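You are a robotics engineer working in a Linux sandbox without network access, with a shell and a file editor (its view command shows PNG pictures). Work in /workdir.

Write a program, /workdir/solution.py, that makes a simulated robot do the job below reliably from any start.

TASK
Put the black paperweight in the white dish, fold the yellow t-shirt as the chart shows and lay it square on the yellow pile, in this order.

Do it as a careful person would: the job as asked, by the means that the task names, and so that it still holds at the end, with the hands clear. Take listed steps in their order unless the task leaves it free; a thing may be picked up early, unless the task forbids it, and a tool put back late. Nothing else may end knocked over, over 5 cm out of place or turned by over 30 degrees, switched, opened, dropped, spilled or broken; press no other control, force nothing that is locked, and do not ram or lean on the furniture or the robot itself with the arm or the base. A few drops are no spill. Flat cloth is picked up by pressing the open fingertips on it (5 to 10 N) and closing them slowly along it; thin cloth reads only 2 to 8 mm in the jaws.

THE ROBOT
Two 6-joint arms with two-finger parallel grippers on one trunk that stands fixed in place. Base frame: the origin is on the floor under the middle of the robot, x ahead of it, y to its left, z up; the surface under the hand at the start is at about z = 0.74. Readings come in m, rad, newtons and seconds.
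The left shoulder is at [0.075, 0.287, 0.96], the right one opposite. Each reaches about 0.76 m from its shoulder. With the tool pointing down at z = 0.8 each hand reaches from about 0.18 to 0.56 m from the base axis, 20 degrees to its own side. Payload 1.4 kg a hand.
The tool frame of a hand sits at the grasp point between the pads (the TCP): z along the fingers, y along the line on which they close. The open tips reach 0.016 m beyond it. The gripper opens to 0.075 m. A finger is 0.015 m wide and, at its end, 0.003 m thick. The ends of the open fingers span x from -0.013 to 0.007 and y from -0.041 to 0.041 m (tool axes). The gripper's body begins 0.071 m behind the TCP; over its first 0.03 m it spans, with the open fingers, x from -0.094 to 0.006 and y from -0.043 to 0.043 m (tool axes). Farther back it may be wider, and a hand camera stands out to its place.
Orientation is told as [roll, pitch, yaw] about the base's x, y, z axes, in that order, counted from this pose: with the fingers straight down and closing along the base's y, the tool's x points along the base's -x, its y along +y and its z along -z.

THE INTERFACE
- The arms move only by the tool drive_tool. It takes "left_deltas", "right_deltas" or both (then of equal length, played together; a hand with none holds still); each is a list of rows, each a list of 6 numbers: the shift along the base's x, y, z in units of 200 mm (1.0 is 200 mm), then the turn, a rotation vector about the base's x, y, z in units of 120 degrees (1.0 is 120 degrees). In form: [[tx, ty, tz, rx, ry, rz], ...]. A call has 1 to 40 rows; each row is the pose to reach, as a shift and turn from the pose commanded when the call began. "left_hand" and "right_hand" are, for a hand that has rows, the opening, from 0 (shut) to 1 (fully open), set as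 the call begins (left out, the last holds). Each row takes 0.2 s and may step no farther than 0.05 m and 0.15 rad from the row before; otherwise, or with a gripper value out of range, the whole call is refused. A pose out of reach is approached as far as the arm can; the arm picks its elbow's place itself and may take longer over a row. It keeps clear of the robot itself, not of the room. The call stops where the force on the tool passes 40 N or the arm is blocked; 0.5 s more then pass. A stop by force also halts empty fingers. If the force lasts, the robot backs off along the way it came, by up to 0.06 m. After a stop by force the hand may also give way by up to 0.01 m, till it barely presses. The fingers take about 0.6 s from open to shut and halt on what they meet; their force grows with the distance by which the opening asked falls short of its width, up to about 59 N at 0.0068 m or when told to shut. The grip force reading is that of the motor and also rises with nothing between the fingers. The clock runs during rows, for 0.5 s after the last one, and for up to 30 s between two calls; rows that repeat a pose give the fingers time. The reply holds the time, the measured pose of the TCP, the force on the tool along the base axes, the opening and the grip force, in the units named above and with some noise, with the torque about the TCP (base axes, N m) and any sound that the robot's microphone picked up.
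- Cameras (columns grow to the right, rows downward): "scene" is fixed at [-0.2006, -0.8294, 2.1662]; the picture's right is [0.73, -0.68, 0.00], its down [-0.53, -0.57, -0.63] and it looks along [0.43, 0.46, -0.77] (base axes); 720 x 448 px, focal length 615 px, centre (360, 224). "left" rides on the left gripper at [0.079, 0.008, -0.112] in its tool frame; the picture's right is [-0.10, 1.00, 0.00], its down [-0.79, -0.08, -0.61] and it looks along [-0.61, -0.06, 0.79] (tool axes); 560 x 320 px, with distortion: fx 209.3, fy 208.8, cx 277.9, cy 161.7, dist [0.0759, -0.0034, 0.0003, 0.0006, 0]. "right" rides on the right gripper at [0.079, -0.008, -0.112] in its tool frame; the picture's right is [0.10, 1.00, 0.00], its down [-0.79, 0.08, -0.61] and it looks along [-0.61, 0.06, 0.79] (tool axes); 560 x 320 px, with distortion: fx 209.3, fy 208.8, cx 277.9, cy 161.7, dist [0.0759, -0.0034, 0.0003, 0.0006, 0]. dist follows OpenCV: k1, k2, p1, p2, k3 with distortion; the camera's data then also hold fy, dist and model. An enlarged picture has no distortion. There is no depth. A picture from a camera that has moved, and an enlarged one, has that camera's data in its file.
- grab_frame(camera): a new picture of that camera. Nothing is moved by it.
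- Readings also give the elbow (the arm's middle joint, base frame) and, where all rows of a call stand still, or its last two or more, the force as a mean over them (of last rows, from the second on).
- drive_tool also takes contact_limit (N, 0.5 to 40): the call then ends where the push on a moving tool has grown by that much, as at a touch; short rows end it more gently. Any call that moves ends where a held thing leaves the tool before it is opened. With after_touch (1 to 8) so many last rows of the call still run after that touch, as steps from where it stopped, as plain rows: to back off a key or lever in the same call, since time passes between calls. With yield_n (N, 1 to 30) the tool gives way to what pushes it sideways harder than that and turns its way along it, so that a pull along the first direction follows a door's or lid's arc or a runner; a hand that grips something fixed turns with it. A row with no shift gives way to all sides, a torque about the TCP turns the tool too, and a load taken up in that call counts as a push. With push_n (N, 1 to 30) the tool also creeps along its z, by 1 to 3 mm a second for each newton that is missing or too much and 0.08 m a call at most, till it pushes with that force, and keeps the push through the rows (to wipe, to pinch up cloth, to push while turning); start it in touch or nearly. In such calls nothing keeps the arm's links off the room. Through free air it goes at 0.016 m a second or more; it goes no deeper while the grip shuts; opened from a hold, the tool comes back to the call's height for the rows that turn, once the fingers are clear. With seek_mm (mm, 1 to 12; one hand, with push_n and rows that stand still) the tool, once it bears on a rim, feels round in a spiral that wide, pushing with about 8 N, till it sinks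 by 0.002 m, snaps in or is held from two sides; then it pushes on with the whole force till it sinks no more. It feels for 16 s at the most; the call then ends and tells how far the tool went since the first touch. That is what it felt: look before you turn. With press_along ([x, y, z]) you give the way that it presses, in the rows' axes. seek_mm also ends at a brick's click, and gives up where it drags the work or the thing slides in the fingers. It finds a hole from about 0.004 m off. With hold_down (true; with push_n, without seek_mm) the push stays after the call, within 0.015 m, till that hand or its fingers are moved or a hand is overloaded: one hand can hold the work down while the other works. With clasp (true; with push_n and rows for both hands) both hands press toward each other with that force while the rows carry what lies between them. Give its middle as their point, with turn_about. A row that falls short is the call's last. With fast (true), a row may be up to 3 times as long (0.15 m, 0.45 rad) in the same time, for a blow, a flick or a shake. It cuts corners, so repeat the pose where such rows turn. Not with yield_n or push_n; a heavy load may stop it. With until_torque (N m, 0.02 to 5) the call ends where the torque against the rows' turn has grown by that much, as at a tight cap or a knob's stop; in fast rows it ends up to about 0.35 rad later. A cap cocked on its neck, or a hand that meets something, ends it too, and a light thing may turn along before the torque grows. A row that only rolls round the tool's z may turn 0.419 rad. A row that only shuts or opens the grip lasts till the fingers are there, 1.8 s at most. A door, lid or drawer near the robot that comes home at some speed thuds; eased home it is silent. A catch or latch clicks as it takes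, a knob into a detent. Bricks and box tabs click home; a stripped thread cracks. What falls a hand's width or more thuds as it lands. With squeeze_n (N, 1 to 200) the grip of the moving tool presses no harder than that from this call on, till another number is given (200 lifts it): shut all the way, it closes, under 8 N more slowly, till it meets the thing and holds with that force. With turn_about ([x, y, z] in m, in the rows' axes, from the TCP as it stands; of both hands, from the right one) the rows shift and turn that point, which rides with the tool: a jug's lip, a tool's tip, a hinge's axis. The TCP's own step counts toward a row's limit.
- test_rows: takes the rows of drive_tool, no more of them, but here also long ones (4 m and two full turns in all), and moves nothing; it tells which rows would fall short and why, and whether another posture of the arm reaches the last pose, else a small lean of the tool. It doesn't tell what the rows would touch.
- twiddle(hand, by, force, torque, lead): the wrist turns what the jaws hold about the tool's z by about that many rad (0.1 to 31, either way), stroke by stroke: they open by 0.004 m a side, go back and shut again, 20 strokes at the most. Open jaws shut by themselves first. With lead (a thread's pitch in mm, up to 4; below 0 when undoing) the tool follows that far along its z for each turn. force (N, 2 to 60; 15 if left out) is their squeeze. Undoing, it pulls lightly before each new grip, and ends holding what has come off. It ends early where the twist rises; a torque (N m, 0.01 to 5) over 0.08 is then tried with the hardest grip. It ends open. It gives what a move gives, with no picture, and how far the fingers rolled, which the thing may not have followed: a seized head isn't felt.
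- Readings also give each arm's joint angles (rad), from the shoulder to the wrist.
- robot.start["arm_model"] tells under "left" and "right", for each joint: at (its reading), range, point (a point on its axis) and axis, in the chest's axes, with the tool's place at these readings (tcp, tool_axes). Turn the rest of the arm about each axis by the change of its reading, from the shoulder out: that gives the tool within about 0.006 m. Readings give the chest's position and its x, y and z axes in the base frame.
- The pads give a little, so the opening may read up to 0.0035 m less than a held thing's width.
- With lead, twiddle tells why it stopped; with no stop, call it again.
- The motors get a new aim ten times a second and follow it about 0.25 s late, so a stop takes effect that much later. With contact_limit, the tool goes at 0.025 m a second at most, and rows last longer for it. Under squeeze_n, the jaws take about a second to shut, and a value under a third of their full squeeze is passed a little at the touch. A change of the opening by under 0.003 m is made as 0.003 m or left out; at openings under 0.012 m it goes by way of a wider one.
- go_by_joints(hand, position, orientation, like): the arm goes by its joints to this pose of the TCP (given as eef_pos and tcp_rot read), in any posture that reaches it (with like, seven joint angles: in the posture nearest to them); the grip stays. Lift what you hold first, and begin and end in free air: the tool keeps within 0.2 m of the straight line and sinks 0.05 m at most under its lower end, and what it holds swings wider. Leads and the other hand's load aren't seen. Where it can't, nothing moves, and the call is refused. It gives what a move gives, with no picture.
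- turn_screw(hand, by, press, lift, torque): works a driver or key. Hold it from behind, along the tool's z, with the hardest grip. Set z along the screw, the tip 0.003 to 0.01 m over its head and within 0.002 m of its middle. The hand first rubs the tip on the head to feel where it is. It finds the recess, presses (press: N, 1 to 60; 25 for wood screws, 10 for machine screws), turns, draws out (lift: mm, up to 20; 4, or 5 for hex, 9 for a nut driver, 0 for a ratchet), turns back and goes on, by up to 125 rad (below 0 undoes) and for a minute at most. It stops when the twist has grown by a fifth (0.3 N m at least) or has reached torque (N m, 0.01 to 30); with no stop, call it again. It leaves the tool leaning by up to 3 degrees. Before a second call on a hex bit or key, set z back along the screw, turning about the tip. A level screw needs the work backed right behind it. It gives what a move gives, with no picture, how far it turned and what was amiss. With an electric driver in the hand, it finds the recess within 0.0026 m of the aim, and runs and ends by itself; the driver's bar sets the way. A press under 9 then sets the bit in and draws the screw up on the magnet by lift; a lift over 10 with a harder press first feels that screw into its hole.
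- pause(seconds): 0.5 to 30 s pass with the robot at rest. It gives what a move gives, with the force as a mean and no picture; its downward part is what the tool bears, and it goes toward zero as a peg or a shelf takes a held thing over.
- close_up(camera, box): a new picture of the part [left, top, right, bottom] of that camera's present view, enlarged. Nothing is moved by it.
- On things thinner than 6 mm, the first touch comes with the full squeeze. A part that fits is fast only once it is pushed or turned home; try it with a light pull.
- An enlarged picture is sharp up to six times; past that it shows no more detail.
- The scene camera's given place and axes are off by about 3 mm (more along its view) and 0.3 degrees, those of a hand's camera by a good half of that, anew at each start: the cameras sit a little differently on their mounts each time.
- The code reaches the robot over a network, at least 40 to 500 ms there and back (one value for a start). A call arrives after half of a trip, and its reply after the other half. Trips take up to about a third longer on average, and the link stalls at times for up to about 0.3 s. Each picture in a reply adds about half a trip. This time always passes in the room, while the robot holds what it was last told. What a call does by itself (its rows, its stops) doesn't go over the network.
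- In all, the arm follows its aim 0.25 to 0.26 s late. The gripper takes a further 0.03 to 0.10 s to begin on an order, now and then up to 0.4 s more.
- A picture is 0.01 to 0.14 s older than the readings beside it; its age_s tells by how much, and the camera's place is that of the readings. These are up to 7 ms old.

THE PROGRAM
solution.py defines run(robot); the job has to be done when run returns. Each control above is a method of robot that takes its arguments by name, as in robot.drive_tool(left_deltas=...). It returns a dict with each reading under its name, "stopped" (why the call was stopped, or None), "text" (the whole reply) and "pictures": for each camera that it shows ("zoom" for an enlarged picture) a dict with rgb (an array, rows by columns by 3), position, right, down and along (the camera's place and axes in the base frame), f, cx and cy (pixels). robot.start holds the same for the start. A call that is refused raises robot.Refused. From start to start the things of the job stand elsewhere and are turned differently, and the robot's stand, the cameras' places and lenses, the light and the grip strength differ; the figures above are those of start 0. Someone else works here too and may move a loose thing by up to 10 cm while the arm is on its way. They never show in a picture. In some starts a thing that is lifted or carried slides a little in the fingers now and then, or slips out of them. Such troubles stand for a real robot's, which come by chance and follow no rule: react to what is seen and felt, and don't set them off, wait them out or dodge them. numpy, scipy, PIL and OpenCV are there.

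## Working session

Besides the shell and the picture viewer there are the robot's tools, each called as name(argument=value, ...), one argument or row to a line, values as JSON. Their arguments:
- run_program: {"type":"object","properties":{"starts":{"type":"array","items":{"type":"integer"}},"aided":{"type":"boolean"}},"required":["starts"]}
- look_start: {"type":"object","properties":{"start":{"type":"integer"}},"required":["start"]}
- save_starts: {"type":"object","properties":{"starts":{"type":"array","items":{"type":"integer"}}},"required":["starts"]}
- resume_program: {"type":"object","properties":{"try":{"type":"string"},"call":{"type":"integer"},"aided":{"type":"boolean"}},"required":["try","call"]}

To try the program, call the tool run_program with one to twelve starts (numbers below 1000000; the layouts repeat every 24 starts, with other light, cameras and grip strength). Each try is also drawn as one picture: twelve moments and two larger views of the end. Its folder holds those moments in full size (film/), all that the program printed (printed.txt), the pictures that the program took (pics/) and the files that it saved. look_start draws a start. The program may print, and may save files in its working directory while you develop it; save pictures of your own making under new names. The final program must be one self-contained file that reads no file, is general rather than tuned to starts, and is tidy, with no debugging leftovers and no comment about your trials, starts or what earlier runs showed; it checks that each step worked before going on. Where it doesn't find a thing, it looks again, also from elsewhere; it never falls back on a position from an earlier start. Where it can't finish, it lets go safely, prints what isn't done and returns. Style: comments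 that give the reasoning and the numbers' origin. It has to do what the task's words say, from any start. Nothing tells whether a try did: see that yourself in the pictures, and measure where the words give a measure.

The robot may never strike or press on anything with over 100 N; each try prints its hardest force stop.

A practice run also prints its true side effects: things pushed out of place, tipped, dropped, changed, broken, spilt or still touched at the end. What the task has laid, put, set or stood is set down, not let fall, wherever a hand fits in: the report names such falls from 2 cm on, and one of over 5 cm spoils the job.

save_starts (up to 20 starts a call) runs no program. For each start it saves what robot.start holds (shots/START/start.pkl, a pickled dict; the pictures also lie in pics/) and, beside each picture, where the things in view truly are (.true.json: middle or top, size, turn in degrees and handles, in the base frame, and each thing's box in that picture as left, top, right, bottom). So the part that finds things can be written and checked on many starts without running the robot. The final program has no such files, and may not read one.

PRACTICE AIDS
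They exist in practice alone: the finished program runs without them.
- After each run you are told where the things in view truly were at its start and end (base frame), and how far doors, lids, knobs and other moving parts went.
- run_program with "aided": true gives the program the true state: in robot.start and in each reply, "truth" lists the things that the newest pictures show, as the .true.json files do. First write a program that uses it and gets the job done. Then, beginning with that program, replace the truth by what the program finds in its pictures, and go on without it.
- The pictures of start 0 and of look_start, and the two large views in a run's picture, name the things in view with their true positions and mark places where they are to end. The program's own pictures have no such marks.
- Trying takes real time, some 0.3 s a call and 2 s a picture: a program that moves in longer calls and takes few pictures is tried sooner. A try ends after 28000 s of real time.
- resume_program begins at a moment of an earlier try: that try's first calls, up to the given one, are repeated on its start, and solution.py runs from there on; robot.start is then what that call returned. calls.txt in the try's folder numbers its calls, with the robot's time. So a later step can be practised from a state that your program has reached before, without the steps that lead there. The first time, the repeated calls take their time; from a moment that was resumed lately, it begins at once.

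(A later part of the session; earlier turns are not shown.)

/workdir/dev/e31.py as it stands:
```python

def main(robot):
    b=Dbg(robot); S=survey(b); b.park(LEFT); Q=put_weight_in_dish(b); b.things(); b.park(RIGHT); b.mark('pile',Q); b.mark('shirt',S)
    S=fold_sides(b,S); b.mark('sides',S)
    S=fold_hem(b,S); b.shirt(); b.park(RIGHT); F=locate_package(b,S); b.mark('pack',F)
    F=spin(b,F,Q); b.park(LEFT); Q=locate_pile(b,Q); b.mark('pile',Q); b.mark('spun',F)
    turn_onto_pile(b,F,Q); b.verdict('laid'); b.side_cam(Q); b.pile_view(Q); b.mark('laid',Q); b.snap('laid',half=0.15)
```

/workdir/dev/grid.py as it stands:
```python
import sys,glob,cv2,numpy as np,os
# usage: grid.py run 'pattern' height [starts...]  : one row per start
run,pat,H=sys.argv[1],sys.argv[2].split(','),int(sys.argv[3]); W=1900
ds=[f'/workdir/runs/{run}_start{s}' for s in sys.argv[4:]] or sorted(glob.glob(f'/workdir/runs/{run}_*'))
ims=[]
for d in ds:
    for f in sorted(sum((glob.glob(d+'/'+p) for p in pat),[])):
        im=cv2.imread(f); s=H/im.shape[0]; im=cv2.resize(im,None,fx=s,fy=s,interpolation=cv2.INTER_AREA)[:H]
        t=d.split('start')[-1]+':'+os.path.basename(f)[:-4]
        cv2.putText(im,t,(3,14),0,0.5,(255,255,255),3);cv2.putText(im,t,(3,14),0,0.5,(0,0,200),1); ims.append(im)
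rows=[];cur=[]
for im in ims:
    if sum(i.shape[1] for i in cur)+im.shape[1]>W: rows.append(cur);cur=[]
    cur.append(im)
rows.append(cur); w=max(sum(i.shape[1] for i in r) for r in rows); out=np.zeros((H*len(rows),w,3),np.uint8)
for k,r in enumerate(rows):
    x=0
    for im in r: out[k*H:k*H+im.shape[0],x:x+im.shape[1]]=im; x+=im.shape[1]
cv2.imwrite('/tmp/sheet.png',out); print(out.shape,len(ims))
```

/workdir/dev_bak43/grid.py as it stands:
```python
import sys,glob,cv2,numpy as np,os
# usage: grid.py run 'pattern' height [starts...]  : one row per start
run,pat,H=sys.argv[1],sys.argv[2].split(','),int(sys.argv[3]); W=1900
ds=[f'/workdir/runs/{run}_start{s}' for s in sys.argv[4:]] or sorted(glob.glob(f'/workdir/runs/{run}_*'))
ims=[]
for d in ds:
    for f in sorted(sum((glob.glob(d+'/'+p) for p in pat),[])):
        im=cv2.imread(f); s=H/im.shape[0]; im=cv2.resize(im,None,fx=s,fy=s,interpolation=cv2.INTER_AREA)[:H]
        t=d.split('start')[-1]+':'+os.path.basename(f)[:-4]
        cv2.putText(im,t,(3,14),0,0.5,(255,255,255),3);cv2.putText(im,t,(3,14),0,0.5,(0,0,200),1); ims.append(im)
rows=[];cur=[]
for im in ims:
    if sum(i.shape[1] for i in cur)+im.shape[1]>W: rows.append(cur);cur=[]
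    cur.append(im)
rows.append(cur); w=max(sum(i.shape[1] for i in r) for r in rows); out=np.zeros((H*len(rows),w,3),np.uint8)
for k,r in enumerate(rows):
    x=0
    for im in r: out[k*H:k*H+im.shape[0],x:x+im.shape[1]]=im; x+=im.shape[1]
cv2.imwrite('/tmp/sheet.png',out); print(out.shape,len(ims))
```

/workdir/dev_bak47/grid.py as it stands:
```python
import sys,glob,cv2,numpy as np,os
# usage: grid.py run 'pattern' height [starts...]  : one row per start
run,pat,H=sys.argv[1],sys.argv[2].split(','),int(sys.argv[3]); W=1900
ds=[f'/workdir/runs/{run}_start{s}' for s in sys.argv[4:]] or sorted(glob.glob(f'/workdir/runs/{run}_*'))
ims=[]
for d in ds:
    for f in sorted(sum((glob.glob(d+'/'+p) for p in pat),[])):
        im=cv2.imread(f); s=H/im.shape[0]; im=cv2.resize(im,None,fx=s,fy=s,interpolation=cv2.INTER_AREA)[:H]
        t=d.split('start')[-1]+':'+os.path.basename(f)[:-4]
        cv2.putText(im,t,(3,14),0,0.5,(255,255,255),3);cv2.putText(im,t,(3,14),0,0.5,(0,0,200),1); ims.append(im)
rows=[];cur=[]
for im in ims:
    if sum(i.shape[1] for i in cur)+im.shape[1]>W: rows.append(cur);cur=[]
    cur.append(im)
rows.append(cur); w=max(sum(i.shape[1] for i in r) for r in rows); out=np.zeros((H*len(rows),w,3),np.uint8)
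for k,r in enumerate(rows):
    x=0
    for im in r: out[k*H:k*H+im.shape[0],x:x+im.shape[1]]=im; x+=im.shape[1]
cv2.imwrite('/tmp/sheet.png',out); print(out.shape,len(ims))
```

```bash
cd /workdir; cat > dev/sm.sh <<'E'
#!/bin/bash
# one block per start
for d in $(ls -d /workdir/runs/$1_start* | sort -V); do echo "S${d##*start} $(grep -hE 'excess|right edge|strip \[|lead' $d/log.txt | sed 's/\.\([] ]\)/\1/g; s/  */ /g; s/\[ /[/g; s/nan/-/g' | awk '/excess/{printf "%d ",$2} /right edge/{printf "| %s %s %s | ",$3,$6,$10} /strip/{if(!s){s=1;n=split($0,a,"] ");split(a[1],l," ");split(a[3],w," ");printf "| L%s %s %s] W%s %s %s]",l[2],l[5],l[9],w[1],w[4],w[8]}} /lead/{printf " ld %d nk %d",$2*1000,$4*1000}')"
echo "   $(grep -h OWN $d/log.txt | head -2 | sed 's/.*]] v/v/' | tr '\n' ' ') $(grep -h VERD $d/log.txt | tail -1 | sed 's/.*corners//; s/, /,/g; s/\.//g; s/  */ /g; s/\(own \[\[[^]]*\],\[[^]]*\]\).*top/\1 top/')"; grep -hE '!!.*STOP|^<run|^[A-Za-z]*Error' $d/log.txt | cut -c1-130; done
E
chmod +x dev/sm.sh; dev/sm.sh 049; python3 dev/grid.py 049 '*_pile.png' 330 0 1 2 3 5 6 7 8 10 11
```

```text
S0 18 16 4 -3 | [84 85 82] | 12 -3 | L[74 83 81] W[157 167 172] ld -2 nk -2
   v 85 -73 v 85 -84   [[-109,-70],[96,-80],[92,88],[-109,91]] neck [98 9] own [[71,47],[74,-57] top 37
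S1 27 3 | [88 84 84] | 12 4 4 -4 | L[70 83 95] W[157 166 174] ld -4 nk -2
   v 90 -76 v 92 -82   [[-107,-73],[94,-97],[102,85],[-108,85]] neck [105 3] own [[50,56],[74,-52] top 34
S2 46 18 7 7 3 | [85 81 89] | 25 16 1 | L[76 84 91] W[160 169 190] ld -2 nk 2
   v 91 -98 v 93 -99   [[-109,-88],[88,-119],[109,71],[-110,77]] neck [107 -32] own [[53,49],[72,-90] top 36
   !![138] STOP stopped in row 2 (left hand): the arm was blocked (arm near the robot's body); the commanded pose is now the measu
S3 27 12 -7 | [79 80 87] | 13 -12 | L[68 75 84] W[147 155 169] ld -1 nk 6
   v 83 -76 v 75 -99   [[-107,-70],[100,-95],[109,77],[-111,79]] neck [108 -15] own [[74,71],[70,-57] top 36
S4 7 8 2 | [82 81 91] | 9 -9 | L[67 74 76] W[148 157 178]
    
   !![107] STOP stopped in row 4 (left hand): the force on the tool passed its limit at 40 N (the readings are from after the stop
   !![119] STOP stopped in row 4 (left hand): the force on the tool passed its limit at 40 N (the readings are from after the stop
<run_path>.Trouble: the hem could not be pinched
S5 31 15 8 -4 | [84 84 73] | 4 1 | L[88 85 80] W[158 171 175] ld -6 nk 15
   v 88 -86 v 106 -91   [[-99,-85],[113,-94],[96,106],[-120,71]] neck [115 16] own [[69,111],[68,-47] top 35
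S6 16 1 | [87 87 88] | 12 0 | L[75 86 94] W[161 173 181] ld -2 nk 1
   v 99 -81 v 96 -97   [[-109,-80],[100,-88],[99,95],[-108,88]] neck [106 4] own [[77,114],[62,-38] top 36
S7 -1 | [83 83 97] | 7 -9 | L[70 79 93] W[153 163 185] ld -1 nk 1
   v 82 -108 v 88 -111   [[-105,-74],[86,-122],[87,96],[-112,88]] neck [101 16] own [[54,63],[78,-67] top 39
   !![91] STOP stopped in row 4 (right hand): the force on the tool passed its limit at 40 N (the readings are from after the stop
S8 17 -1 | [83 82 80] | 29 13 6 0 | L[72 72 91] W[149 157 179] ld -7 nk -2
   v 102 -74 v 98 -80   [[-104,-73],[99,-96],[96,100],[-106,81]] neck [110 12] own [[70,61],[82,-37] top 31
S9 14 5 -8 | [73 78 82] | 30 10 -2 | L[72 80 90] W[142 159 174]
    
<run_path>.Trouble: the hem could not be pinched
S10 22 7 2 | [83 81 97] | 10 9 -12 | L[67 74 95] W[146 159 192] ld -4 nk -1
   v 85 -90 v 85 -113   [[-104,-76],[103,-85],[96,108],[-106,79]] neck [106 6] own [[81,59],[62,-60] top 37
S11 16 4 0 | [85 85 63] | 22 11 3 | L[79 82 97] W[162 168 177] ld -5 nk -6
   v 79 -89 v 82 -85   [[-105,-79],[98,-83],[96,99],[-117,81]] neck [100 18] own [[56,66],[64,-44] top 37
(660, 1716, 3) 10
```

View /tmp/sheet.png

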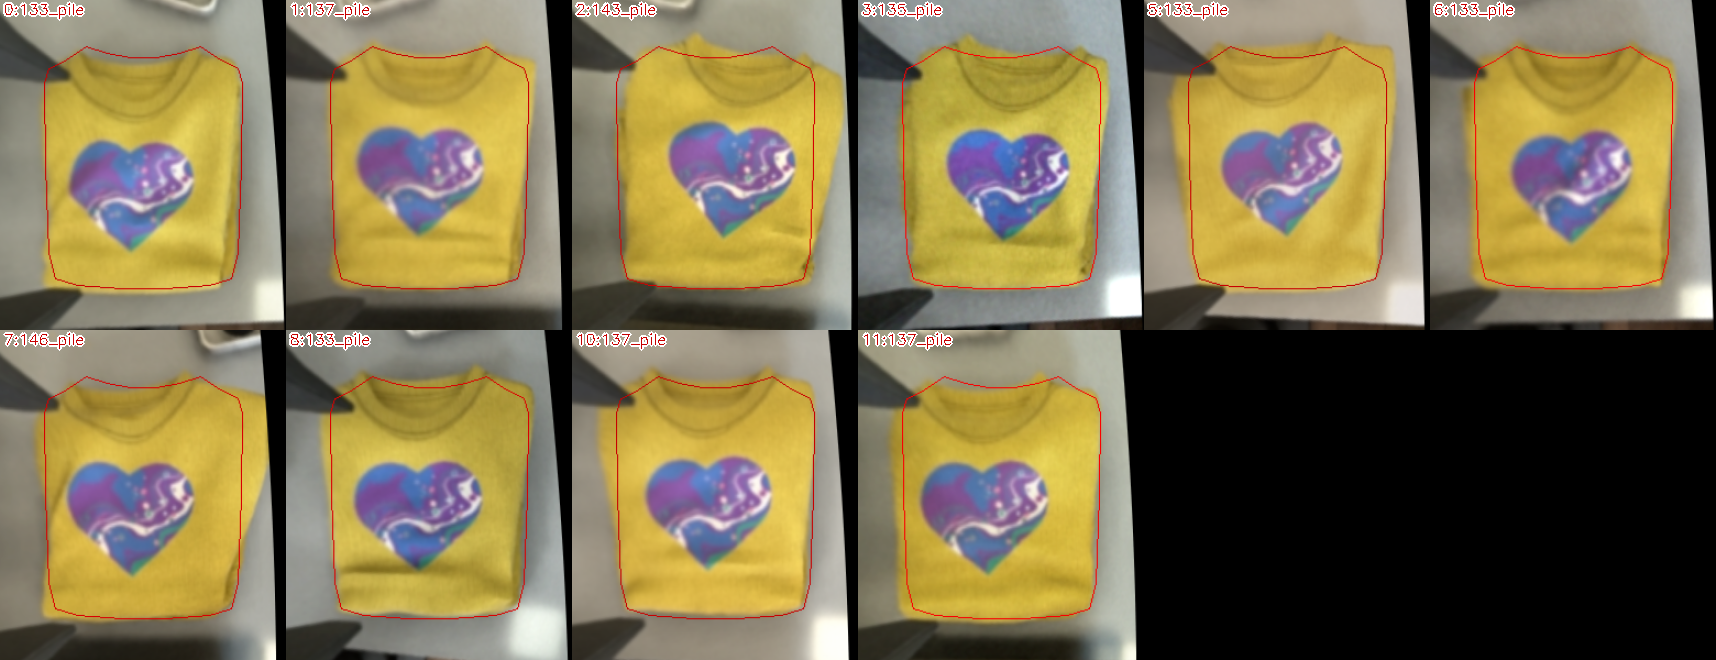

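```bash
cd /workdir; for s in 4 7 9; do echo "== $s"; awk '/MARK sides/,/MARK pack/' runs/049_start$s/log.txt | grep -E "press|pinch|STOP|FAR|hem (l|r)[a-z]" | sed 's/t=[0-9]* w=[0-9]* //; s/\.\([] ]\)/\1/g; s/  */ /g; s/\[ /[/g' | cut -c1-140 | head -9; done; grep -B2 -A3 STOP runs/049_start2/log.txt | sed 's/  */ /g' | cut -c1-200;  python3 dev/grid.py 049 '*_b.png,*_pk.png' 300 2 4 5 6 7 9
```

```text
== 4
 hem left 0.004
 hem right -0.002
[93] press l [0.254 0.144 0.743] e=[-5 4 -2] 2d F=[0 1 9] o=31.9 | r [0.242 0.001 0.744] e=[-2 -7 -1] 1d F=[-1 0 9] o=31.9
[95] pinch l [0.267 0.143 0.743] e=[-9 3 -2] 2d F=[-2 1 10] o=5.6 | r [0.255 -0 0.743] e=[-5 -8 -2] 2d F=[-3 -3 9] o=0.3
 hem left 0.006
 hem right 0.0
 !![107] STOP stopped in row 4 (left hand): the force on the tool passed its limit at 40 N (the readings are from after the stop); the comma
[107] press l [0.255 0.145 0.744] e=[0 0 0] 0d F=[-1 0 2] o=32.2 | r [0.246 -0.001 0.743] e=[0 0 0] 0d F=[-1 0 3] o=31.6
 hem left 0.003
== 7
 hem left -0.001
 hem right -0.003
 !![91] STOP stopped in row 4 (right hand): the force on the tool passed its limit at 40 N (the readings are from after the stop); the comma
[91] press l [0.255 0.074 0.742] e=[0 0 0] 0d F=[-1 0 2] o=32.0 | r [0.262 -0.074 0.744] e=[0 0 0] 0d F=[0 0 4] o=31.6
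 hem left -0.003
 hem right -0.006
[103] press l [0.255 0.077 0.742] e=[-8 8 -3] 2d F=[-1 0 6] o=32.0 | r [0.266 -0.072 0.743] e=[-4 -6 -1] 1d F=[0 1 10] o=32.0
[105] pinch l [0.264 0.076 0.741] e=[-15 6 -3] 3d F=[-2 0 7] o=2.3 | r [0.275 -0.07 0.743] e=[-10 -5 -2] 3d F=[-3 -1 8] o=3.5
== 9
 hem left 0.004
 hem right -0.005
[91] press l [0.27 0.211 0.743] e=[-10 5 -2] 2d F=[-1 0 7] o=32.0 | r [0.259 0.066 0.744] e=[-3 -5 -1] 1d F=[1 -1 12] o=32.0
[93] pinch l [0.284 0.211 0.742] e=[-13 5 -2] 3d F=[-4 0 10] o=0.0 | r [0.27 0.066 0.744] e=[-8 -5 -1] 2d F=[-3 -3 9] o=0.0
 hem left 0.004
 hem right -0.0
[105] press l [0.268 0.212 0.742] e=[-10 7 -3] 3d F=[0 1 12] o=32.0 | r [0.261 0.065 0.744] e=[-4 -5 -1] 1d F=[2 0 10] o=31.6
[107] pinch l [0.28 0.212 0.742] e=[-14 7 -3] 3d F=[-3 0 9] o=1.9 | r [0.272 0.064 0.743] e=[-9 -6 -2] 2d F=[-3 -4 8] o=0.0
 hem left 0.009
[136] carry t=263 w=1631 l [ 0.22 -0.221 0.813] e=[ 7 -1 2] 2d F=[0 4 0] o=6.1 | r [ 0.231 -0.347 0.808] e=[ 0 1 -1] 1d F=[0 0 2] o=5.0
OWN 70 [[142, 53, 43], [159, -87, 50], [195, -30, 43]] v 84 -118
 !![138] STOP stopped in row 2 (left hand): the arm was blocked (arm near the robot's body); the commanded pose is now the measured one
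VERDICT laid corners [[-109, -88], [88, -119], [109, 71], [-110, 77]] neck [107. -32.] own [[53, 49], [72, -90], [49, 21], [50, -54]] top 36
 over L [85. 84. 85. 86. 90. 92. 91. 86. 83.] R [ 90. 95. 99. 103. 108. 112. 115. 117. nan] [-1. 1. nan 4. 12. 10.]
MARK laid call 143
(900, 1830, 3) 23
```

View /tmp/sheet.png

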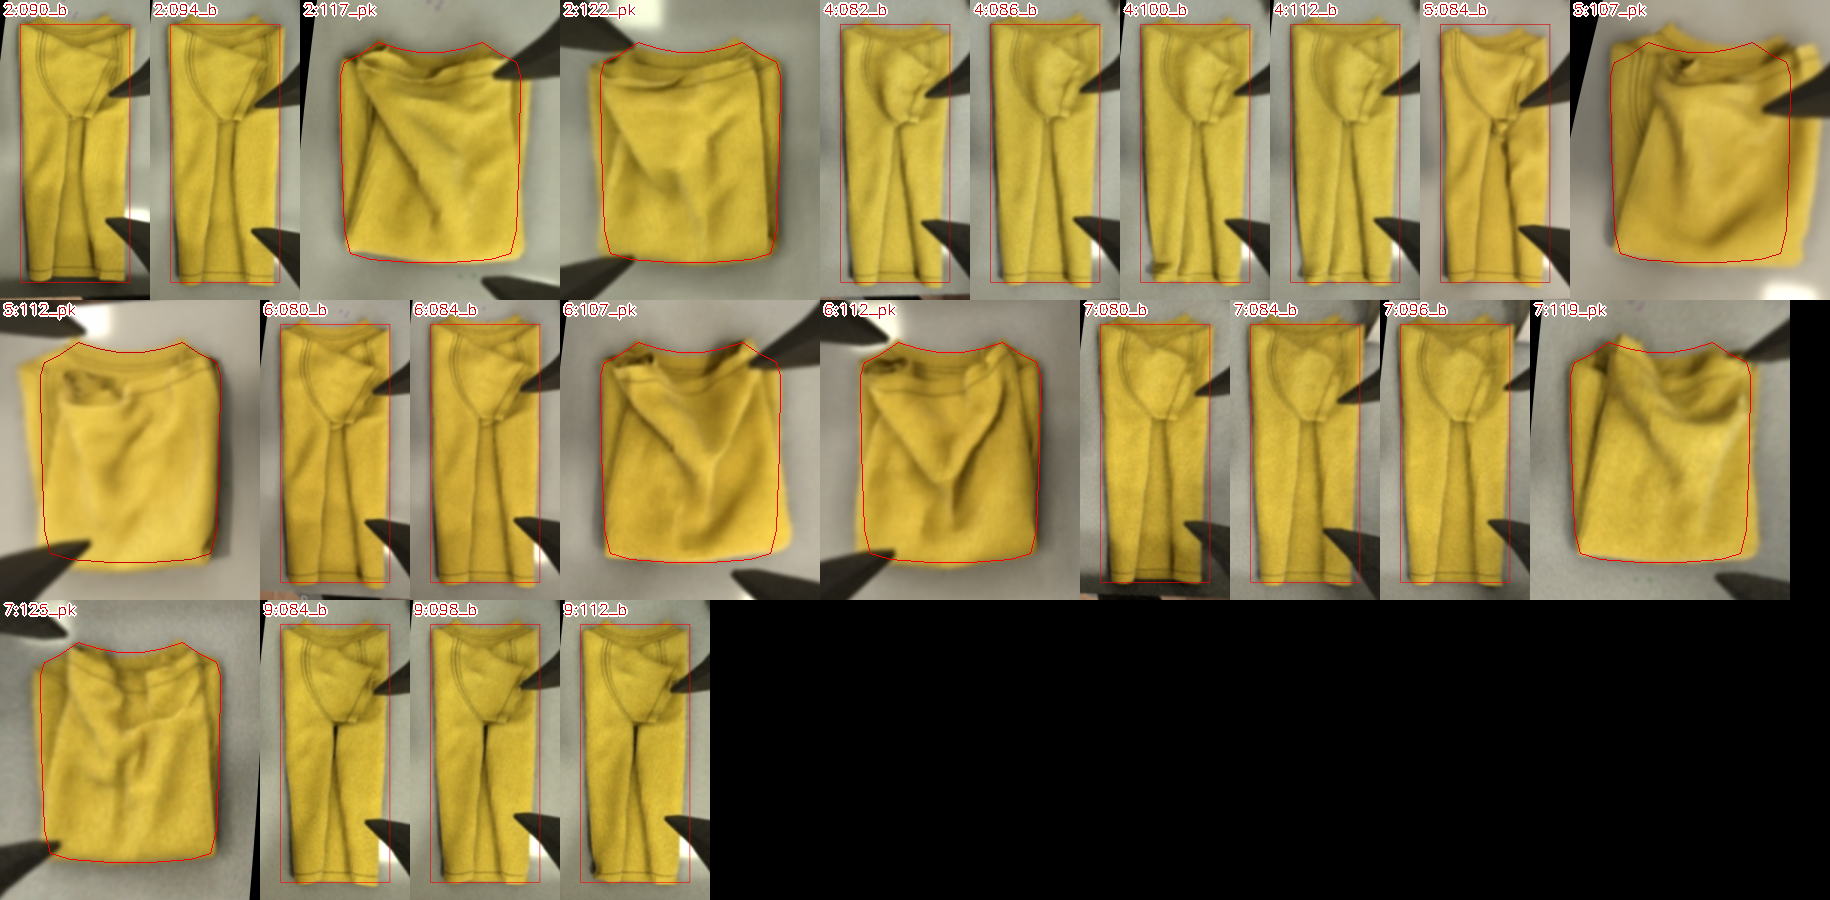

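```bash
cd /workdir/dev; wc -l core.py see.py job1.py job2.py job3.py job4.py dbg.py e31.py build.py; cat core.py
```

```text
  528 core.py
  119 see.py
  170 job1.py
  234 job2.py
   90 job3.py
  131 job4.py
   93 dbg.py
    7 e31.py
   14 build.py
 1386 total
import re
from collections import namedtuple
from contextlib import suppress
from itertools import chain

import cv2
import numpy as np
from scipy.optimize import least_squares
from scipy.spatial import cKDTree
from scipy.spatial.transform import Rotation

LEFT, RIGHT = "left", "right"
SIDE = {LEFT: 1, RIGHT: -1}
TABLE = 0.74
# Empty fingertips travel this high: 0.035 m over the paperweight on the pile.
CLEAR_HEIGHT = 0.84
FULL_OPENING = 0.075
UP = np.array([0.0, 0.0, 1.0])
# Tool axes with the fingers straight down and closing along the base's y.
FINGERS_DOWN = np.diag([-1.0, 1.0, -1.0])
# The middle of the fingers' ends, in the tool frame (from the robot's description).
TIP = np.array([-0.003, 0.0, 0.016])
# From there to the hand's camera, and the middle of what it sees past the fingers.
CAMERA = np.array([0.082, 0.0, -0.128])
CLEAR_VIEW = np.array([-0.28, 0.0, 0.96])

# The joints act as springs (N m/rad) behind dry friction, which leaves each so many
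# rad short of its aim. Both follow from comparing the commands with the readings.
STIFFNESS = np.array([80.0, 80.0, 80.0, 13.0, 10.0, 10.0])
FRICTION = np.array([0.003, 0.020, 0.012, 0.010, 0.011, 0.011])

# A goal for a hand: where the fingertips truly are, the tool's axes, and how hard (N)
# the tips press down.
Pose = namedtuple("Pose", "tip axes press", defaults=[0.0])
FELL_SHORT = "the robot kept clear of itself and fell short"


class Trouble(Exception):
    """A step did not work and cannot be put right."""


class OutOfReach(Trouble):
    """No posture of the arm gives the pose."""


def vec(*values):
    return np.array(values, float)


def unit(v):
    return v / np.linalg.norm(v)


def rotation(rotvec):
    return cv2.Rodrigues(np.asarray(rotvec, float))[0]


def turn_between(a, b):
    """The rotation vector that takes the axes a to the axes b."""
    return Rotation.from_matrix(b @ a.T).as_rotvec()


def heading(degrees):
    return vec(np.cos(np.radians(degrees)), np.sin(np.radians(degrees)), 0)


def bearing(v):
    return np.degrees(np.arctan2(v[1], v[0]))


def tool_axes(yaw, tilt=0.0, roll=0.0):
    """Fingers down, their tips swung toward the heading yaw by tilt and to its left by
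    roll (degrees). With no roll the jaws close on a level line across that heading."""
    turn = Rotation.from_euler("ZXY", [yaw, roll, -tilt], degrees=True)
    return turn.as_matrix() @ FINGERS_DOWN


def lean(toward, tilt):
    """The turn that swings the fingertips toward this heading by tilt (degrees)."""
    return rotation(heading(toward - 90) * np.radians(tilt))


def touching(pose):
    """The pose with the lowest corner of the fingers' ends where their middle was."""
    return Pose(pose.tip + pose.axes[:, 0] * 0.008 * np.clip(pose.axes[2, 0] / 0.15, -1, 1), pose.axes)


def raised(pose, height):
    return Pose(pose.tip + height * UP, pose.axes)


class Frame:
    """A place on the table: u runs along the heading yaw, v to its left."""

    def __init__(self, x, y, yaw):
        self.origin, self.yaw = vec(x, y, TABLE), yaw
        self.u, self.v = heading(yaw), heading(yaw + 90)

    def __call__(self, u, v, height=0.0):
        return self.origin + u * self.u + v * self.v + height * UP

    def local(self, points):
        return (np.asarray(points) - self.origin) @ np.c_[self.u, self.v]


class Arm:
    """The kinematics of one arm, as read and as it truly is."""

    # The true arm differs from the read one by an offset of each joint (6 values), by
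    # a shift of the fingertips in mid reach (3) and one of the camera on its mount (3).
    # These are their usual sizes, from the robot's description.
    USUAL_ERROR = np.r_[np.radians([0.8, 0.8, 0.8, 2.5, 2.5, 2.0]), 0.005, 0.005, 0.0015, [0.002] * 3]

    def __init__(self, name, model, chest):
        self.name = name
        self.joints = [i for i, (low, high) in enumerate(model["range"]) if high > low]
        self.zero, self.limits, self.points, self.axes = (
            np.array(model[key])[self.joints] for key in ("at", "range", "point", "axis"))
        self.points = self.points + chest
        self.axes /= np.linalg.norm(self.axes, axis=1, keepdims=True)
        self.tcp = np.array(model["tcp"]) + chest
        self.tool = Rotation.from_matrix(np.array(model["tool_axes"]).T).as_matrix()
        self.base = self.points[0] * [1, 1, 0]
        self.error = np.zeros(12)
        self.mid_jacobian = np.zeros((3, 6))
        ahead = -20 * SIDE[name]
        self.mid, _ = self.solve(Pose(self.base + 0.45 * heading(ahead) + TABLE * UP, tool_axes(ahead)), self.zero)
        self.mid_jacobian = self.read_pose(self.mid)[2][:3]

    def read_pose(self, q):
        """The TCP, the tool's axes and the fingertips' Jacobian that the readings q imply."""
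        turn, shift, points, axes = np.eye(3), np.zeros(3), [], []
        for point, axis, angle in zip(self.points, self.axes, q - self.zero):
            points.append(turn @ point + shift)
            axes.append(turn @ axis)
            turn = turn @ rotation(axis * angle)
            shift = points[-1] - turn @ point
        tcp, tool, axes = turn @ self.tcp + shift, turn @ self.tool, np.array(axes)
        return tcp, tool, np.r_[np.cross(axes, tcp + tool @ TIP - np.array(points)).T, axes.T]

    def true_pose(self, q, error=None):
        """The true fingertips, tool axes and Jacobian at the readings q."""
        error = self.error if error is None else error
        tcp, tool, jacobian = self.read_pose(q + error[:6])
        return tcp + tool @ TIP + error[6:9] - self.mid_jacobian @ error[:6], tool, jacobian

    def solve(self, pose, q, margin=0.0, error=None):
        """The readings that bring the hand truly to the pose, and by how much they miss it."""
        low, high = self.limits[:, 0] + margin, self.limits[:, 1] - margin
        # Under 0.6 rad the elbow is nearly straight, and the arm strays from its readings.
        low[2] = 0.6 + margin
        # Out of reach, the hand rather leans than leaves its place.
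        weight = np.repeat([1.0, 0.05], 3)
        q = np.clip(q, low, high)
        for _ in range(40):
            tip, tool, jacobian = self.true_pose(q, error)
            miss = weight * np.r_[pose.tip - tip, turn_between(tool, pose.axes)]
            free = np.ones(6, bool)
            while True:
                usable = weight[:, None] * jacobian * free
                step = usable.T @ np.linalg.solve(usable @ usable.T + 1e-5 * np.eye(6), miss)
                blocked = free & (((q <= low) & (step < 0)) | ((q >= high) & (step > 0)))
                if not blocked.any():
                    break
                free &= ~blocked
            if np.abs(step).max() < 3e-4:
                break
            q = np.clip(q + step * min(1.0, 0.4 / np.abs(step).max()), low, high)
        return q, np.linalg.norm(miss)

    def reaches(self, pose):
        """Whether both the true joints and their readings keep clear of their limits."""
        return (self.solve(pose, self.mid, 0.12, np.zeros(12))[1] < 2e-4
                and self.solve(pose, self.mid, 0.03)[1] < 2e-4)

    def bearing(self, point):
        return bearing(point - self.base)


class Hands:
    """Moves both arms through true fingertip poses."""

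    def __init__(self, robot):
        self.robot, self.state = robot, dict(robot.start)
        chest = np.array(self.state["chest position"])
        self.arm = {h: Arm(h, self.state["arm_model"][h], chest) for h in SIDE}
        self.command, self.aim, self.lead, self.goal = {}, {}, {}, {}
        for hand in SIDE:
            self.start_from_reading(hand)

    def call(self, control, **arguments):
        reply = getattr(self.robot, control)(**arguments)
        self.state.update(reply)
        return reply

    def angles(self, hand):
        return np.array(self.state[hand + "_joint angles"])[self.arm[hand].joints]

    def reading(self, hand):
        turn = Rotation.from_euler("xyz", self.state[hand + "_tcp_rot"]).as_matrix()
        return np.array(self.state[hand + "_eef_pos"]), turn @ FINGERS_DOWN

    def where(self, hand):
        return Pose(*self.arm[hand].true_pose(self.angles(hand))[:2])

    def opening(self, hand):
        return self.state[hand + "_opening"]

    def start_from_reading(self, hand):
        """At the start and after a stop the robot's command is its measured pose."""
        self.command[hand] = Pose(*self.reading(hand))
        self.aim[hand], self.lead[hand] = self.angles(hand), np.zeros(6)
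        self.goal[hand] = self.where(hand)

    def take_stock(self, hand):
        """After a row that fell short the robot's command is unknown: this sets it anew."""
        self.command[hand] = Pose(*self.reading(hand))
        with suppress(self.robot.Refused):
            self.call("go_by_joints", hand=hand, position=list(self.state[hand + "_eef_pos"]),
                      orientation=list(self.state[hand + "_tcp_rot"]), like=list(self.state[hand + "_joint angles"]))

    def command_for(self, hand, pose):
        """The pose to command so that the soft joints end at the wanted one: each is
        led by its friction, and wound up by the torque that the press takes."""
        arm = self.arm[hand]
        q, _ = arm.solve(pose, self.aim[hand])
        q = q - arm.true_pose(q)[2][2] * pose.press / STIFFNESS
        # The friction changes sides within the first 0.004 rad of a move.
        self.lead[hand] = np.clip(self.lead[hand] + (q - self.aim[hand]) / 0.002, -1, 1)
        self.aim[hand] = q
        return Pose(*arm.read_pose(q + FRICTION * self.lead[hand])[:2])

    def move(self, paths, speed=0.2, opening=None, rest=0, **options):
        """Takes the hands together through their lists of poses, at no more than speed
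        (m/s), and stays for rest rows. The opening (m) is set first. Returns why the
        robot stopped short, or None."""
        paths = {h: [path] if isinstance(path, Pose) else path for h, path in paths.items()}
        commands = []
        for ends in zip(*paths.values()):
            starts = [self.goal[h] for h in paths]
            # A row lasts 0.2 s. A turn of 1 rad counts as a way of 0.25 m.
            way = max(max(np.linalg.norm(b.tip - a.tip), 0.25 * np.linalg.norm(turn_between(a.axes, b.axes)),
                          0.004 * abs(b.press - a.press)) for a, b in zip(starts, ends))
            steps = max(1, int(np.ceil(way / (0.2 * speed))))
            commands += [{h: self.command_for(h, between(a, b, (i + 1) / steps)) for h, a, b in zip(paths, starts, ends)}
                         for i in range(steps)]
            self.goal.update(zip(paths, ends))
        commands += commands[-1:] * rest
        if opening is not None:
            options.update({hand + "_hand": opening / FULL_OPENING for hand in paths})
        shortfalls = 0
        while commands:
            pending = list(commands)
            reply = self.call("drive_tool", **self.next_rows(commands), **options)
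            stopped, short = reply["stopped"], re.search(r"out of reach.*?row (\d+)", reply["text"])
            if short and not stopped:
                # Such a row ends its call, but the poses after it may be within reach.
                for hand in paths:
                    self.take_stock(hand)
                commands, shortfalls = pending[int(short[1]):], shortfalls + 1
                if shortfalls == 3 or len(commands) <= rest:
                    stopped = FELL_SHORT
            if stopped:
                for hand in paths:
                    self.start_from_reading(hand)
                return stopped
        return None

    def next_rows(self, commands):
        """Takes the rows of one call from the commands: up to 40, of 0.05 m and 0.15 rad at most."""
        origin = {hand: self.command[hand] for hand in commands[0]}
        rows = {hand + "_deltas": [] for hand in origin}
        for _ in range(40):
            if not commands:
                break
            steps = [(self.command[hand], command) for hand, command in commands[0].items()]
            parts = np.ceil(max(max(np.linalg.norm(b.tip - a.tip) / 0.049,
                                    np.linalg.norm(turn_between(a.axes, b.axes)) / 0.147, 1) for a, b in steps))
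            for (hand, start), (a, b) in zip(origin.items(), steps):
                row = self.command[hand] = between(a, b, 1 / parts)
                rows[hand + "_deltas"].append(
                    np.r_[(row.tip - start.tip) / 0.2, turn_between(start.axes, row.axes) / np.radians(120)].tolist())
            if parts == 1:
                commands.pop(0)
        return rows

    def shift(self, hands, by, **options):
        return self.move({h: Pose(self.goal[h].tip + by, self.goal[h].axes) for h in hands}, **options)

    def come_down(self, goals, height, **options):
        """Goes down to this height over the goals and returns them, shifted by what the
        joints' friction left the hands short on the way: it does the same further down."""
        stopped = self.move({h: [raised(goal, height + more) for more in (0.03, 0.01)] for h, goal in goals.items()},
                            speed=0.1, **options)
        short = {h: self.goal[h].tip - self.where(h).tip for h in goals}
        if stopped or max(map(np.linalg.norm, short.values())) > 0.02:
            return None
        goals = {h: Pose(goal.tip + short[h] * [1, 1, 0], goal.axes) for h, goal in goals.items()}
        return None if self.move({h: raised(goal, height) for h, goal in goals.items()}, speed=0.1) else goals

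    def first_reached(self, hand, poses):
        pose = next(filter(self.arm[hand].reaches, poses), None)
        if pose is None:
            raise OutOfReach(f"the {hand} hand does not reach where it has to go")
        return pose

    def level(self, hand, tip, yaw, least=0.0, most=50.0):
        """The pose at tip with level jaws and the least tilt that the arm reaches."""
        return self.first_reached(hand, (Pose(tip, tool_axes(yaw, tilt)) for tilt in np.arange(least, most + 1, 2.5)))

    def leaning(self, hand, tip, axes):
        """The pose at tip with these axes, leant away from the shoulder as far as it takes."""
        away = self.arm[hand].bearing(tip)
        return self.first_reached(hand, (Pose(tip, lean(away, tilt) @ axes) for tilt in np.arange(0, 66, 2.5)))

    def look_at(self, hand, target, distance, yaw, tilt=0.0):
        """A view of the target from this distance, past the open fingers."""
        leant = (lean(self.arm[hand].bearing(target), more) @ tool_axes(yaw, tilt) for more in np.arange(0, 66, 2.5))
        pose = self.first_reached(hand, (Pose(target - axes @ (distance * CLEAR_VIEW + CAMERA), axes) for axes in leant))
        self.travel({hand: pose}, opening=FULL_OPENING, rest=2)
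        return self.look(hand)

    def travel(self, goals, **options):
        """Takes empty hands to their goals, over all that lies on the table."""
        paths = {}
        for hand, goal in goals.items():
            start = self.goal[hand]
            paths[hand] = [raised(pose, max(0.0, CLEAR_HEIGHT - pose.tip[2])) for pose in (start, goal)] + [goal]
        if self.move(paths, speed=0.25, **options) not in (None, FELL_SHORT):
            raise Trouble("an arm was stopped on its way")

    def park(self, hand):
        self.travel({hand: self.level(hand, vec(0.3, 0.36 * SIDE[hand], 0.93), 0)})

    def look(self, hand):
        picture = self.call("grab_frame", camera=hand)["pictures"][hand]
        return View(picture, self.arm[hand], self.angles(hand), *self.reading(hand))


def between(a, b, share):
    return Pose(a.tip + share * (b.tip - a.tip), rotation(share * turn_between(a.axes, b.axes)) @ a.axes,
                a.press + share * (b.press - a.press))


# ---------------------------------------------------------------------------- seeing

# Lack of blue, as a share of the brightness: about 0.28 on the cloth and under 0.08 on
# the table, whatever the light. The cloth's edge is half way.
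YELLOW = 0.165


def sample(image, pixels):
    """The image's values at these (column, row) places; pixel centres lie at halves."""
    at = np.asarray(pixels, np.float32) - 0.5
    flat = at.ndim == 2
    values = cv2.remap(image, at[None] if flat else at, None, cv2.INTER_LINEAR, borderMode=cv2.BORDER_CONSTANT)
    return values[0] if flat else values


class View:
    """A picture of a hand camera, placed by the present calibration of its arm."""

    def __init__(self, picture, arm, angles, tcp, tool):
        self.arm, self.angles = arm, angles
        self.mount = tool.T @ (picture["position"] - tcp) - TIP
        self.mount_axes = tool.T @ np.c_[picture["right"], picture["down"], picture["along"]]
        self.lens = np.array([[picture["f"], 0, picture["cx"]],
                              [0, picture.get("fy", picture["f"]), picture["cy"]], [0, 0, 1]])
        self.distortion = np.array(picture.get("dist", np.zeros(5)), float)
        self.rgb = cv2.GaussianBlur(picture["rgb"].astype(np.float32), (0, 0), 0.7)
        red, green, blue = cv2.split(self.rgb)
        self.yellow = (np.minimum(red, 1.15 * green) - blue) / (red + green + blue + 30)
        self.yellow[green < 0.72 * red] = 0  # brown wood is no cloth
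        self.edge_rays, self.beside_rays = self.cloth_edges()

    def camera(self, error=None):
        error = self.arm.error if error is None else error
        tip, tool, _ = self.arm.true_pose(self.angles, error)
        return tip + tool @ (self.mount + error[9:]), tool @ self.mount_axes

    def rays(self, pixels):
        if not len(pixels):
            return np.zeros((0, 3))
        flat = cv2.undistortPoints(np.asarray(pixels, float).reshape(-1, 1, 2), self.lens, self.distortion)[:, 0]
        return np.c_[flat, np.ones(len(flat))]

    def on_plane(self, rays, z, error=None):
        """Where the rays meet the height z; rays near the horizon end far away."""
        place, axes = self.camera(error)
        rays = rays @ axes.T
        return place + rays * ((place[2] - z) / np.maximum(-rays[:, 2], 0.05))[:, None]

    def pixels(self, points):
        place, axes = self.camera()
        seen = (points - place) @ axes
        flat = seen[..., :2] / np.maximum(seen[..., 2:], 1e-3)
        square = (flat ** 2).sum(-1, keepdims=True)
        # The tangential terms move a point by under half a pixel; past the picture's
        # corners the radial ones would fold back.
        k1, k2 = self.distortion[:2]
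        flat = flat * np.where(square < 4, 1 + k1 * square + k2 * square ** 2, 2)
        return flat * np.diag(self.lens)[:2] + self.lens[:2, 2]

    def cloth_edges(self):
        """Rays to where yellow cloth borders on the table, and to one pixel farther out."""
        contours, _ = cv2.findContours((self.yellow > YELLOW).astype(np.uint8), cv2.RETR_LIST, cv2.CHAIN_APPROX_NONE)
        points = [contour[::2, 0] + 0.5 for contour in contours if len(contour) > 60]
        if not points:
            return np.zeros((2, 0, 3))
        points = np.vstack(points)
        smooth = cv2.GaussianBlur(self.yellow, (0, 0), 1.2)
        outward = -np.c_[sample(cv2.Sobel(smooth, -1, 1, 0), points), sample(cv2.Sobel(smooth, -1, 0, 1), points)]
        outward /= np.linalg.norm(outward, axis=1, keepdims=True) + 1e-9
        here, next_out = sample(self.yellow, points), sample(self.yellow, points + outward)
        points = points + outward * np.clip((here - YELLOW) / np.maximum(here - next_out, 1e-3), 0, 1.5)[:, None]
        # The table is about 0.8 as bright as the cloth, the fingers in front of it 0.3.
        # A roll of cloth has a shadow beside it, up to 8 pixels wide.
        inside, good = sample(self.rgb, points - 3 * outward)[:, 1], False
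        for way in 3, 8:
            good = good | ((sample(self.rgb, points + way * outward)[:, 1] > 0.55 * inside)
                           & (sample(self.yellow, points + (way + 1) * outward) < 0.75 * YELLOW))
        good &= (points > 4).all(1) & (points < np.array(self.yellow.shape[::-1]) - 4).all(1)
        return self.rays(points[good]), self.rays(points[good] + outward[good])

    def outline(self, low, high):
        """The cloth's edges in the base frame, for cloth that bulges between the heights
        low and high: the camera sees the foot of a side that faces it, else the top.
        Gives the points, their outward normals and the size of a pixel across each."""
        place = self.camera()[0]
        points = self.on_plane(self.edge_rays, high)
        along = np.cross(self.edge_rays, np.c_[(self.beside_rays - self.edge_rays)[:, 1::-1] * [1, -1], 0 * points[:, 0]])
        normals = along @ self.camera()[1].T * [1, 1, 0]
        across = self.on_plane(self.beside_rays, high) - points
        pixel = (across * normals).sum(1) / (np.linalg.norm(normals, axis=1) + 1e-12)
        normals = normals * (np.sign(pixel) / (np.linalg.norm(normals, axis=1) + 1e-12))[:, None]
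        heights = np.where(((place - points) * normals).sum(1) > 0, low, high)
        return self.on_plane(self.edge_rays, heights), normals, np.abs(pixel) + 1e-9


class Shape:
    """A symmetric outline, as close points with their outward normals."""

    def __init__(self, left_half):
        self.corners = np.array(left_half + [(u, -v) for u, v in left_half[::-1]], float)
        points, normals = [], []
        for a, b in zip(self.corners, np.roll(self.corners, -1, axis=0)):
            count = max(1, int(np.linalg.norm(b - a) / 0.002))
            points += [a + (b - a) * (i + 0.5) / count for i in range(count)]
            normals += [unit(vec(a[1] - b[1], b[0] - a[0]))] * count
        self.points, self.normals = np.array(points), np.array(normals)
        # Edges that face another way count as farther off: 0.03 m for a radian.
        self.tree = cKDTree(np.c_[self.points, 0.03 * self.normals])

    def match(self, frame, points, normals, gate):
        """Which edge points lie within gate of this outline, and the nearest place on it."""
        local, facing = frame.local(points), frame.local(frame.origin + normals)
        nearest = self.tree.query(np.c_[local, 0.03 * facing])[1]
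        good = np.linalg.norm(local - self.points[nearest], axis=1) < gate
        return good & ((facing * self.normals[nearest]).sum(1) > 0.8), nearest


# Half of the flat shirt's outline (u from the hem, v from the middle), as the cameras
# measure it: hem corner, armpit, cuff, shoulder, collar.
HALF_SHIRT = [(0, 0.1668), (0.262, 0.1672), (0.249, 0.205), (0.341, 0.262), (0.392, 0.180), (0.420, 0.108),
              (0.432, 0.078), (0.446, 0.055), (0.439, 0.036), (0.434, 0.015)]
FLAT_SHIRT = Shape(HALF_SHIRT)
SHIRT_HEIGHTS = TABLE + 0.001, TABLE + 0.004


def calibrate(views, shirt, gates):
    """Fits the flat shirt's place and the errors of the arms to the views together.
    Returns the shirt's frame and the number of edge points that agree with it."""
    arms = list({view.arm.name: view.arm for view in views}.values())
    usual = np.tile(Arm.USUAL_ERROR, len(arms))
    for gate in gates:
        matches = []
        for view in views:
            points, normals, pixel = view.outline(*SHIRT_HEIGHTS)
            good, nearest = FLAT_SHIRT.match(shirt, points, normals, gate + 2 * pixel)
            # Neighbouring points err alike, so each counts as much less sure than a pixel.
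            doubt = 4 * np.hypot(pixel[good], 0.001)
            matches.append((view, view.edge_rays[good], points[good, 2], nearest[good], doubt))

        def misfit(x):
            frame, errors = Frame(*x[:3]), dict(zip(arms, x[3:].reshape(-1, 12)))
            parts = []
            for view, rays, heights, nearest, doubt in matches:
                off = frame.local(view.on_plane(rays, heights, errors[view.arm])) - FLAT_SHIRT.points[nearest]
                off = (off * FLAT_SHIRT.normals[nearest]).sum(1)
                parts.append(off / doubt / (1 + (3 * off / gate) ** 2) ** 0.25)
            return np.concatenate(parts + [x[3:] / usual])

        x = np.concatenate([shirt.origin[:2], [shirt.yaw]] + [arm.error for arm in arms])
        x = least_squares(misfit, x, x_scale=np.r_[0.01, 0.01, 1.0, usual], max_nfev=3).x
        shirt = Frame(*x[:3])
        for arm, error in zip(arms, x[3:].reshape(-1, 12)):
            arm.error = error
    return shirt, [len(match[1]) for match in matches]


def refit(shape, frame, views, near, gates=(0.03, 0.015, 0.006, 0.004), heights=SHIRT_HEIGHTS):
    """Moves the frame until the part of the shape for which near(u, v) holds lies on the
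    edges seen. Returns the new frame and the share of that part that was found."""
    points, normals, pixel = map(np.concatenate, zip(*(view.outline(*heights) for view in views)))
    wanted = near(*shape.points.T)
    pivot = shape.points[wanted].mean(0)
    start = frame

    def placed(x):
        turned = Frame(0, 0, start.yaw + x[2])
        return Frame(*(start(*pivot) - turned(*pivot))[:2] + x[:2], turned.yaw)

    x = np.zeros(3)
    for gate in gates:
        good, nearest = shape.match(placed(x), points, normals, gate + pixel)
        good &= wanted[nearest]

        def misfit(x):
            off = ((placed(x).local(points[good]) - shape.points[nearest[good]]) * shape.normals[nearest[good]]).sum(1)
            # A part is seldom more than 0.02 m and 10 degrees from where it was.
            return np.r_[off / (4 * np.hypot(pixel[good], 0.001)) / (1 + (3 * off / gate) ** 2) ** 0.25,
                         x / [0.02, 0.02, 10]]

        x = least_squares(misfit, x, x_scale=[0.01, 0.01, 5], max_nfev=5).x
    if not good.any():
        return frame, 0.0
    found = cKDTree(placed(x).local(points[good])).query(shape.points[wanted])[0] < 0.006
    return placed(x), found.mean()
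```

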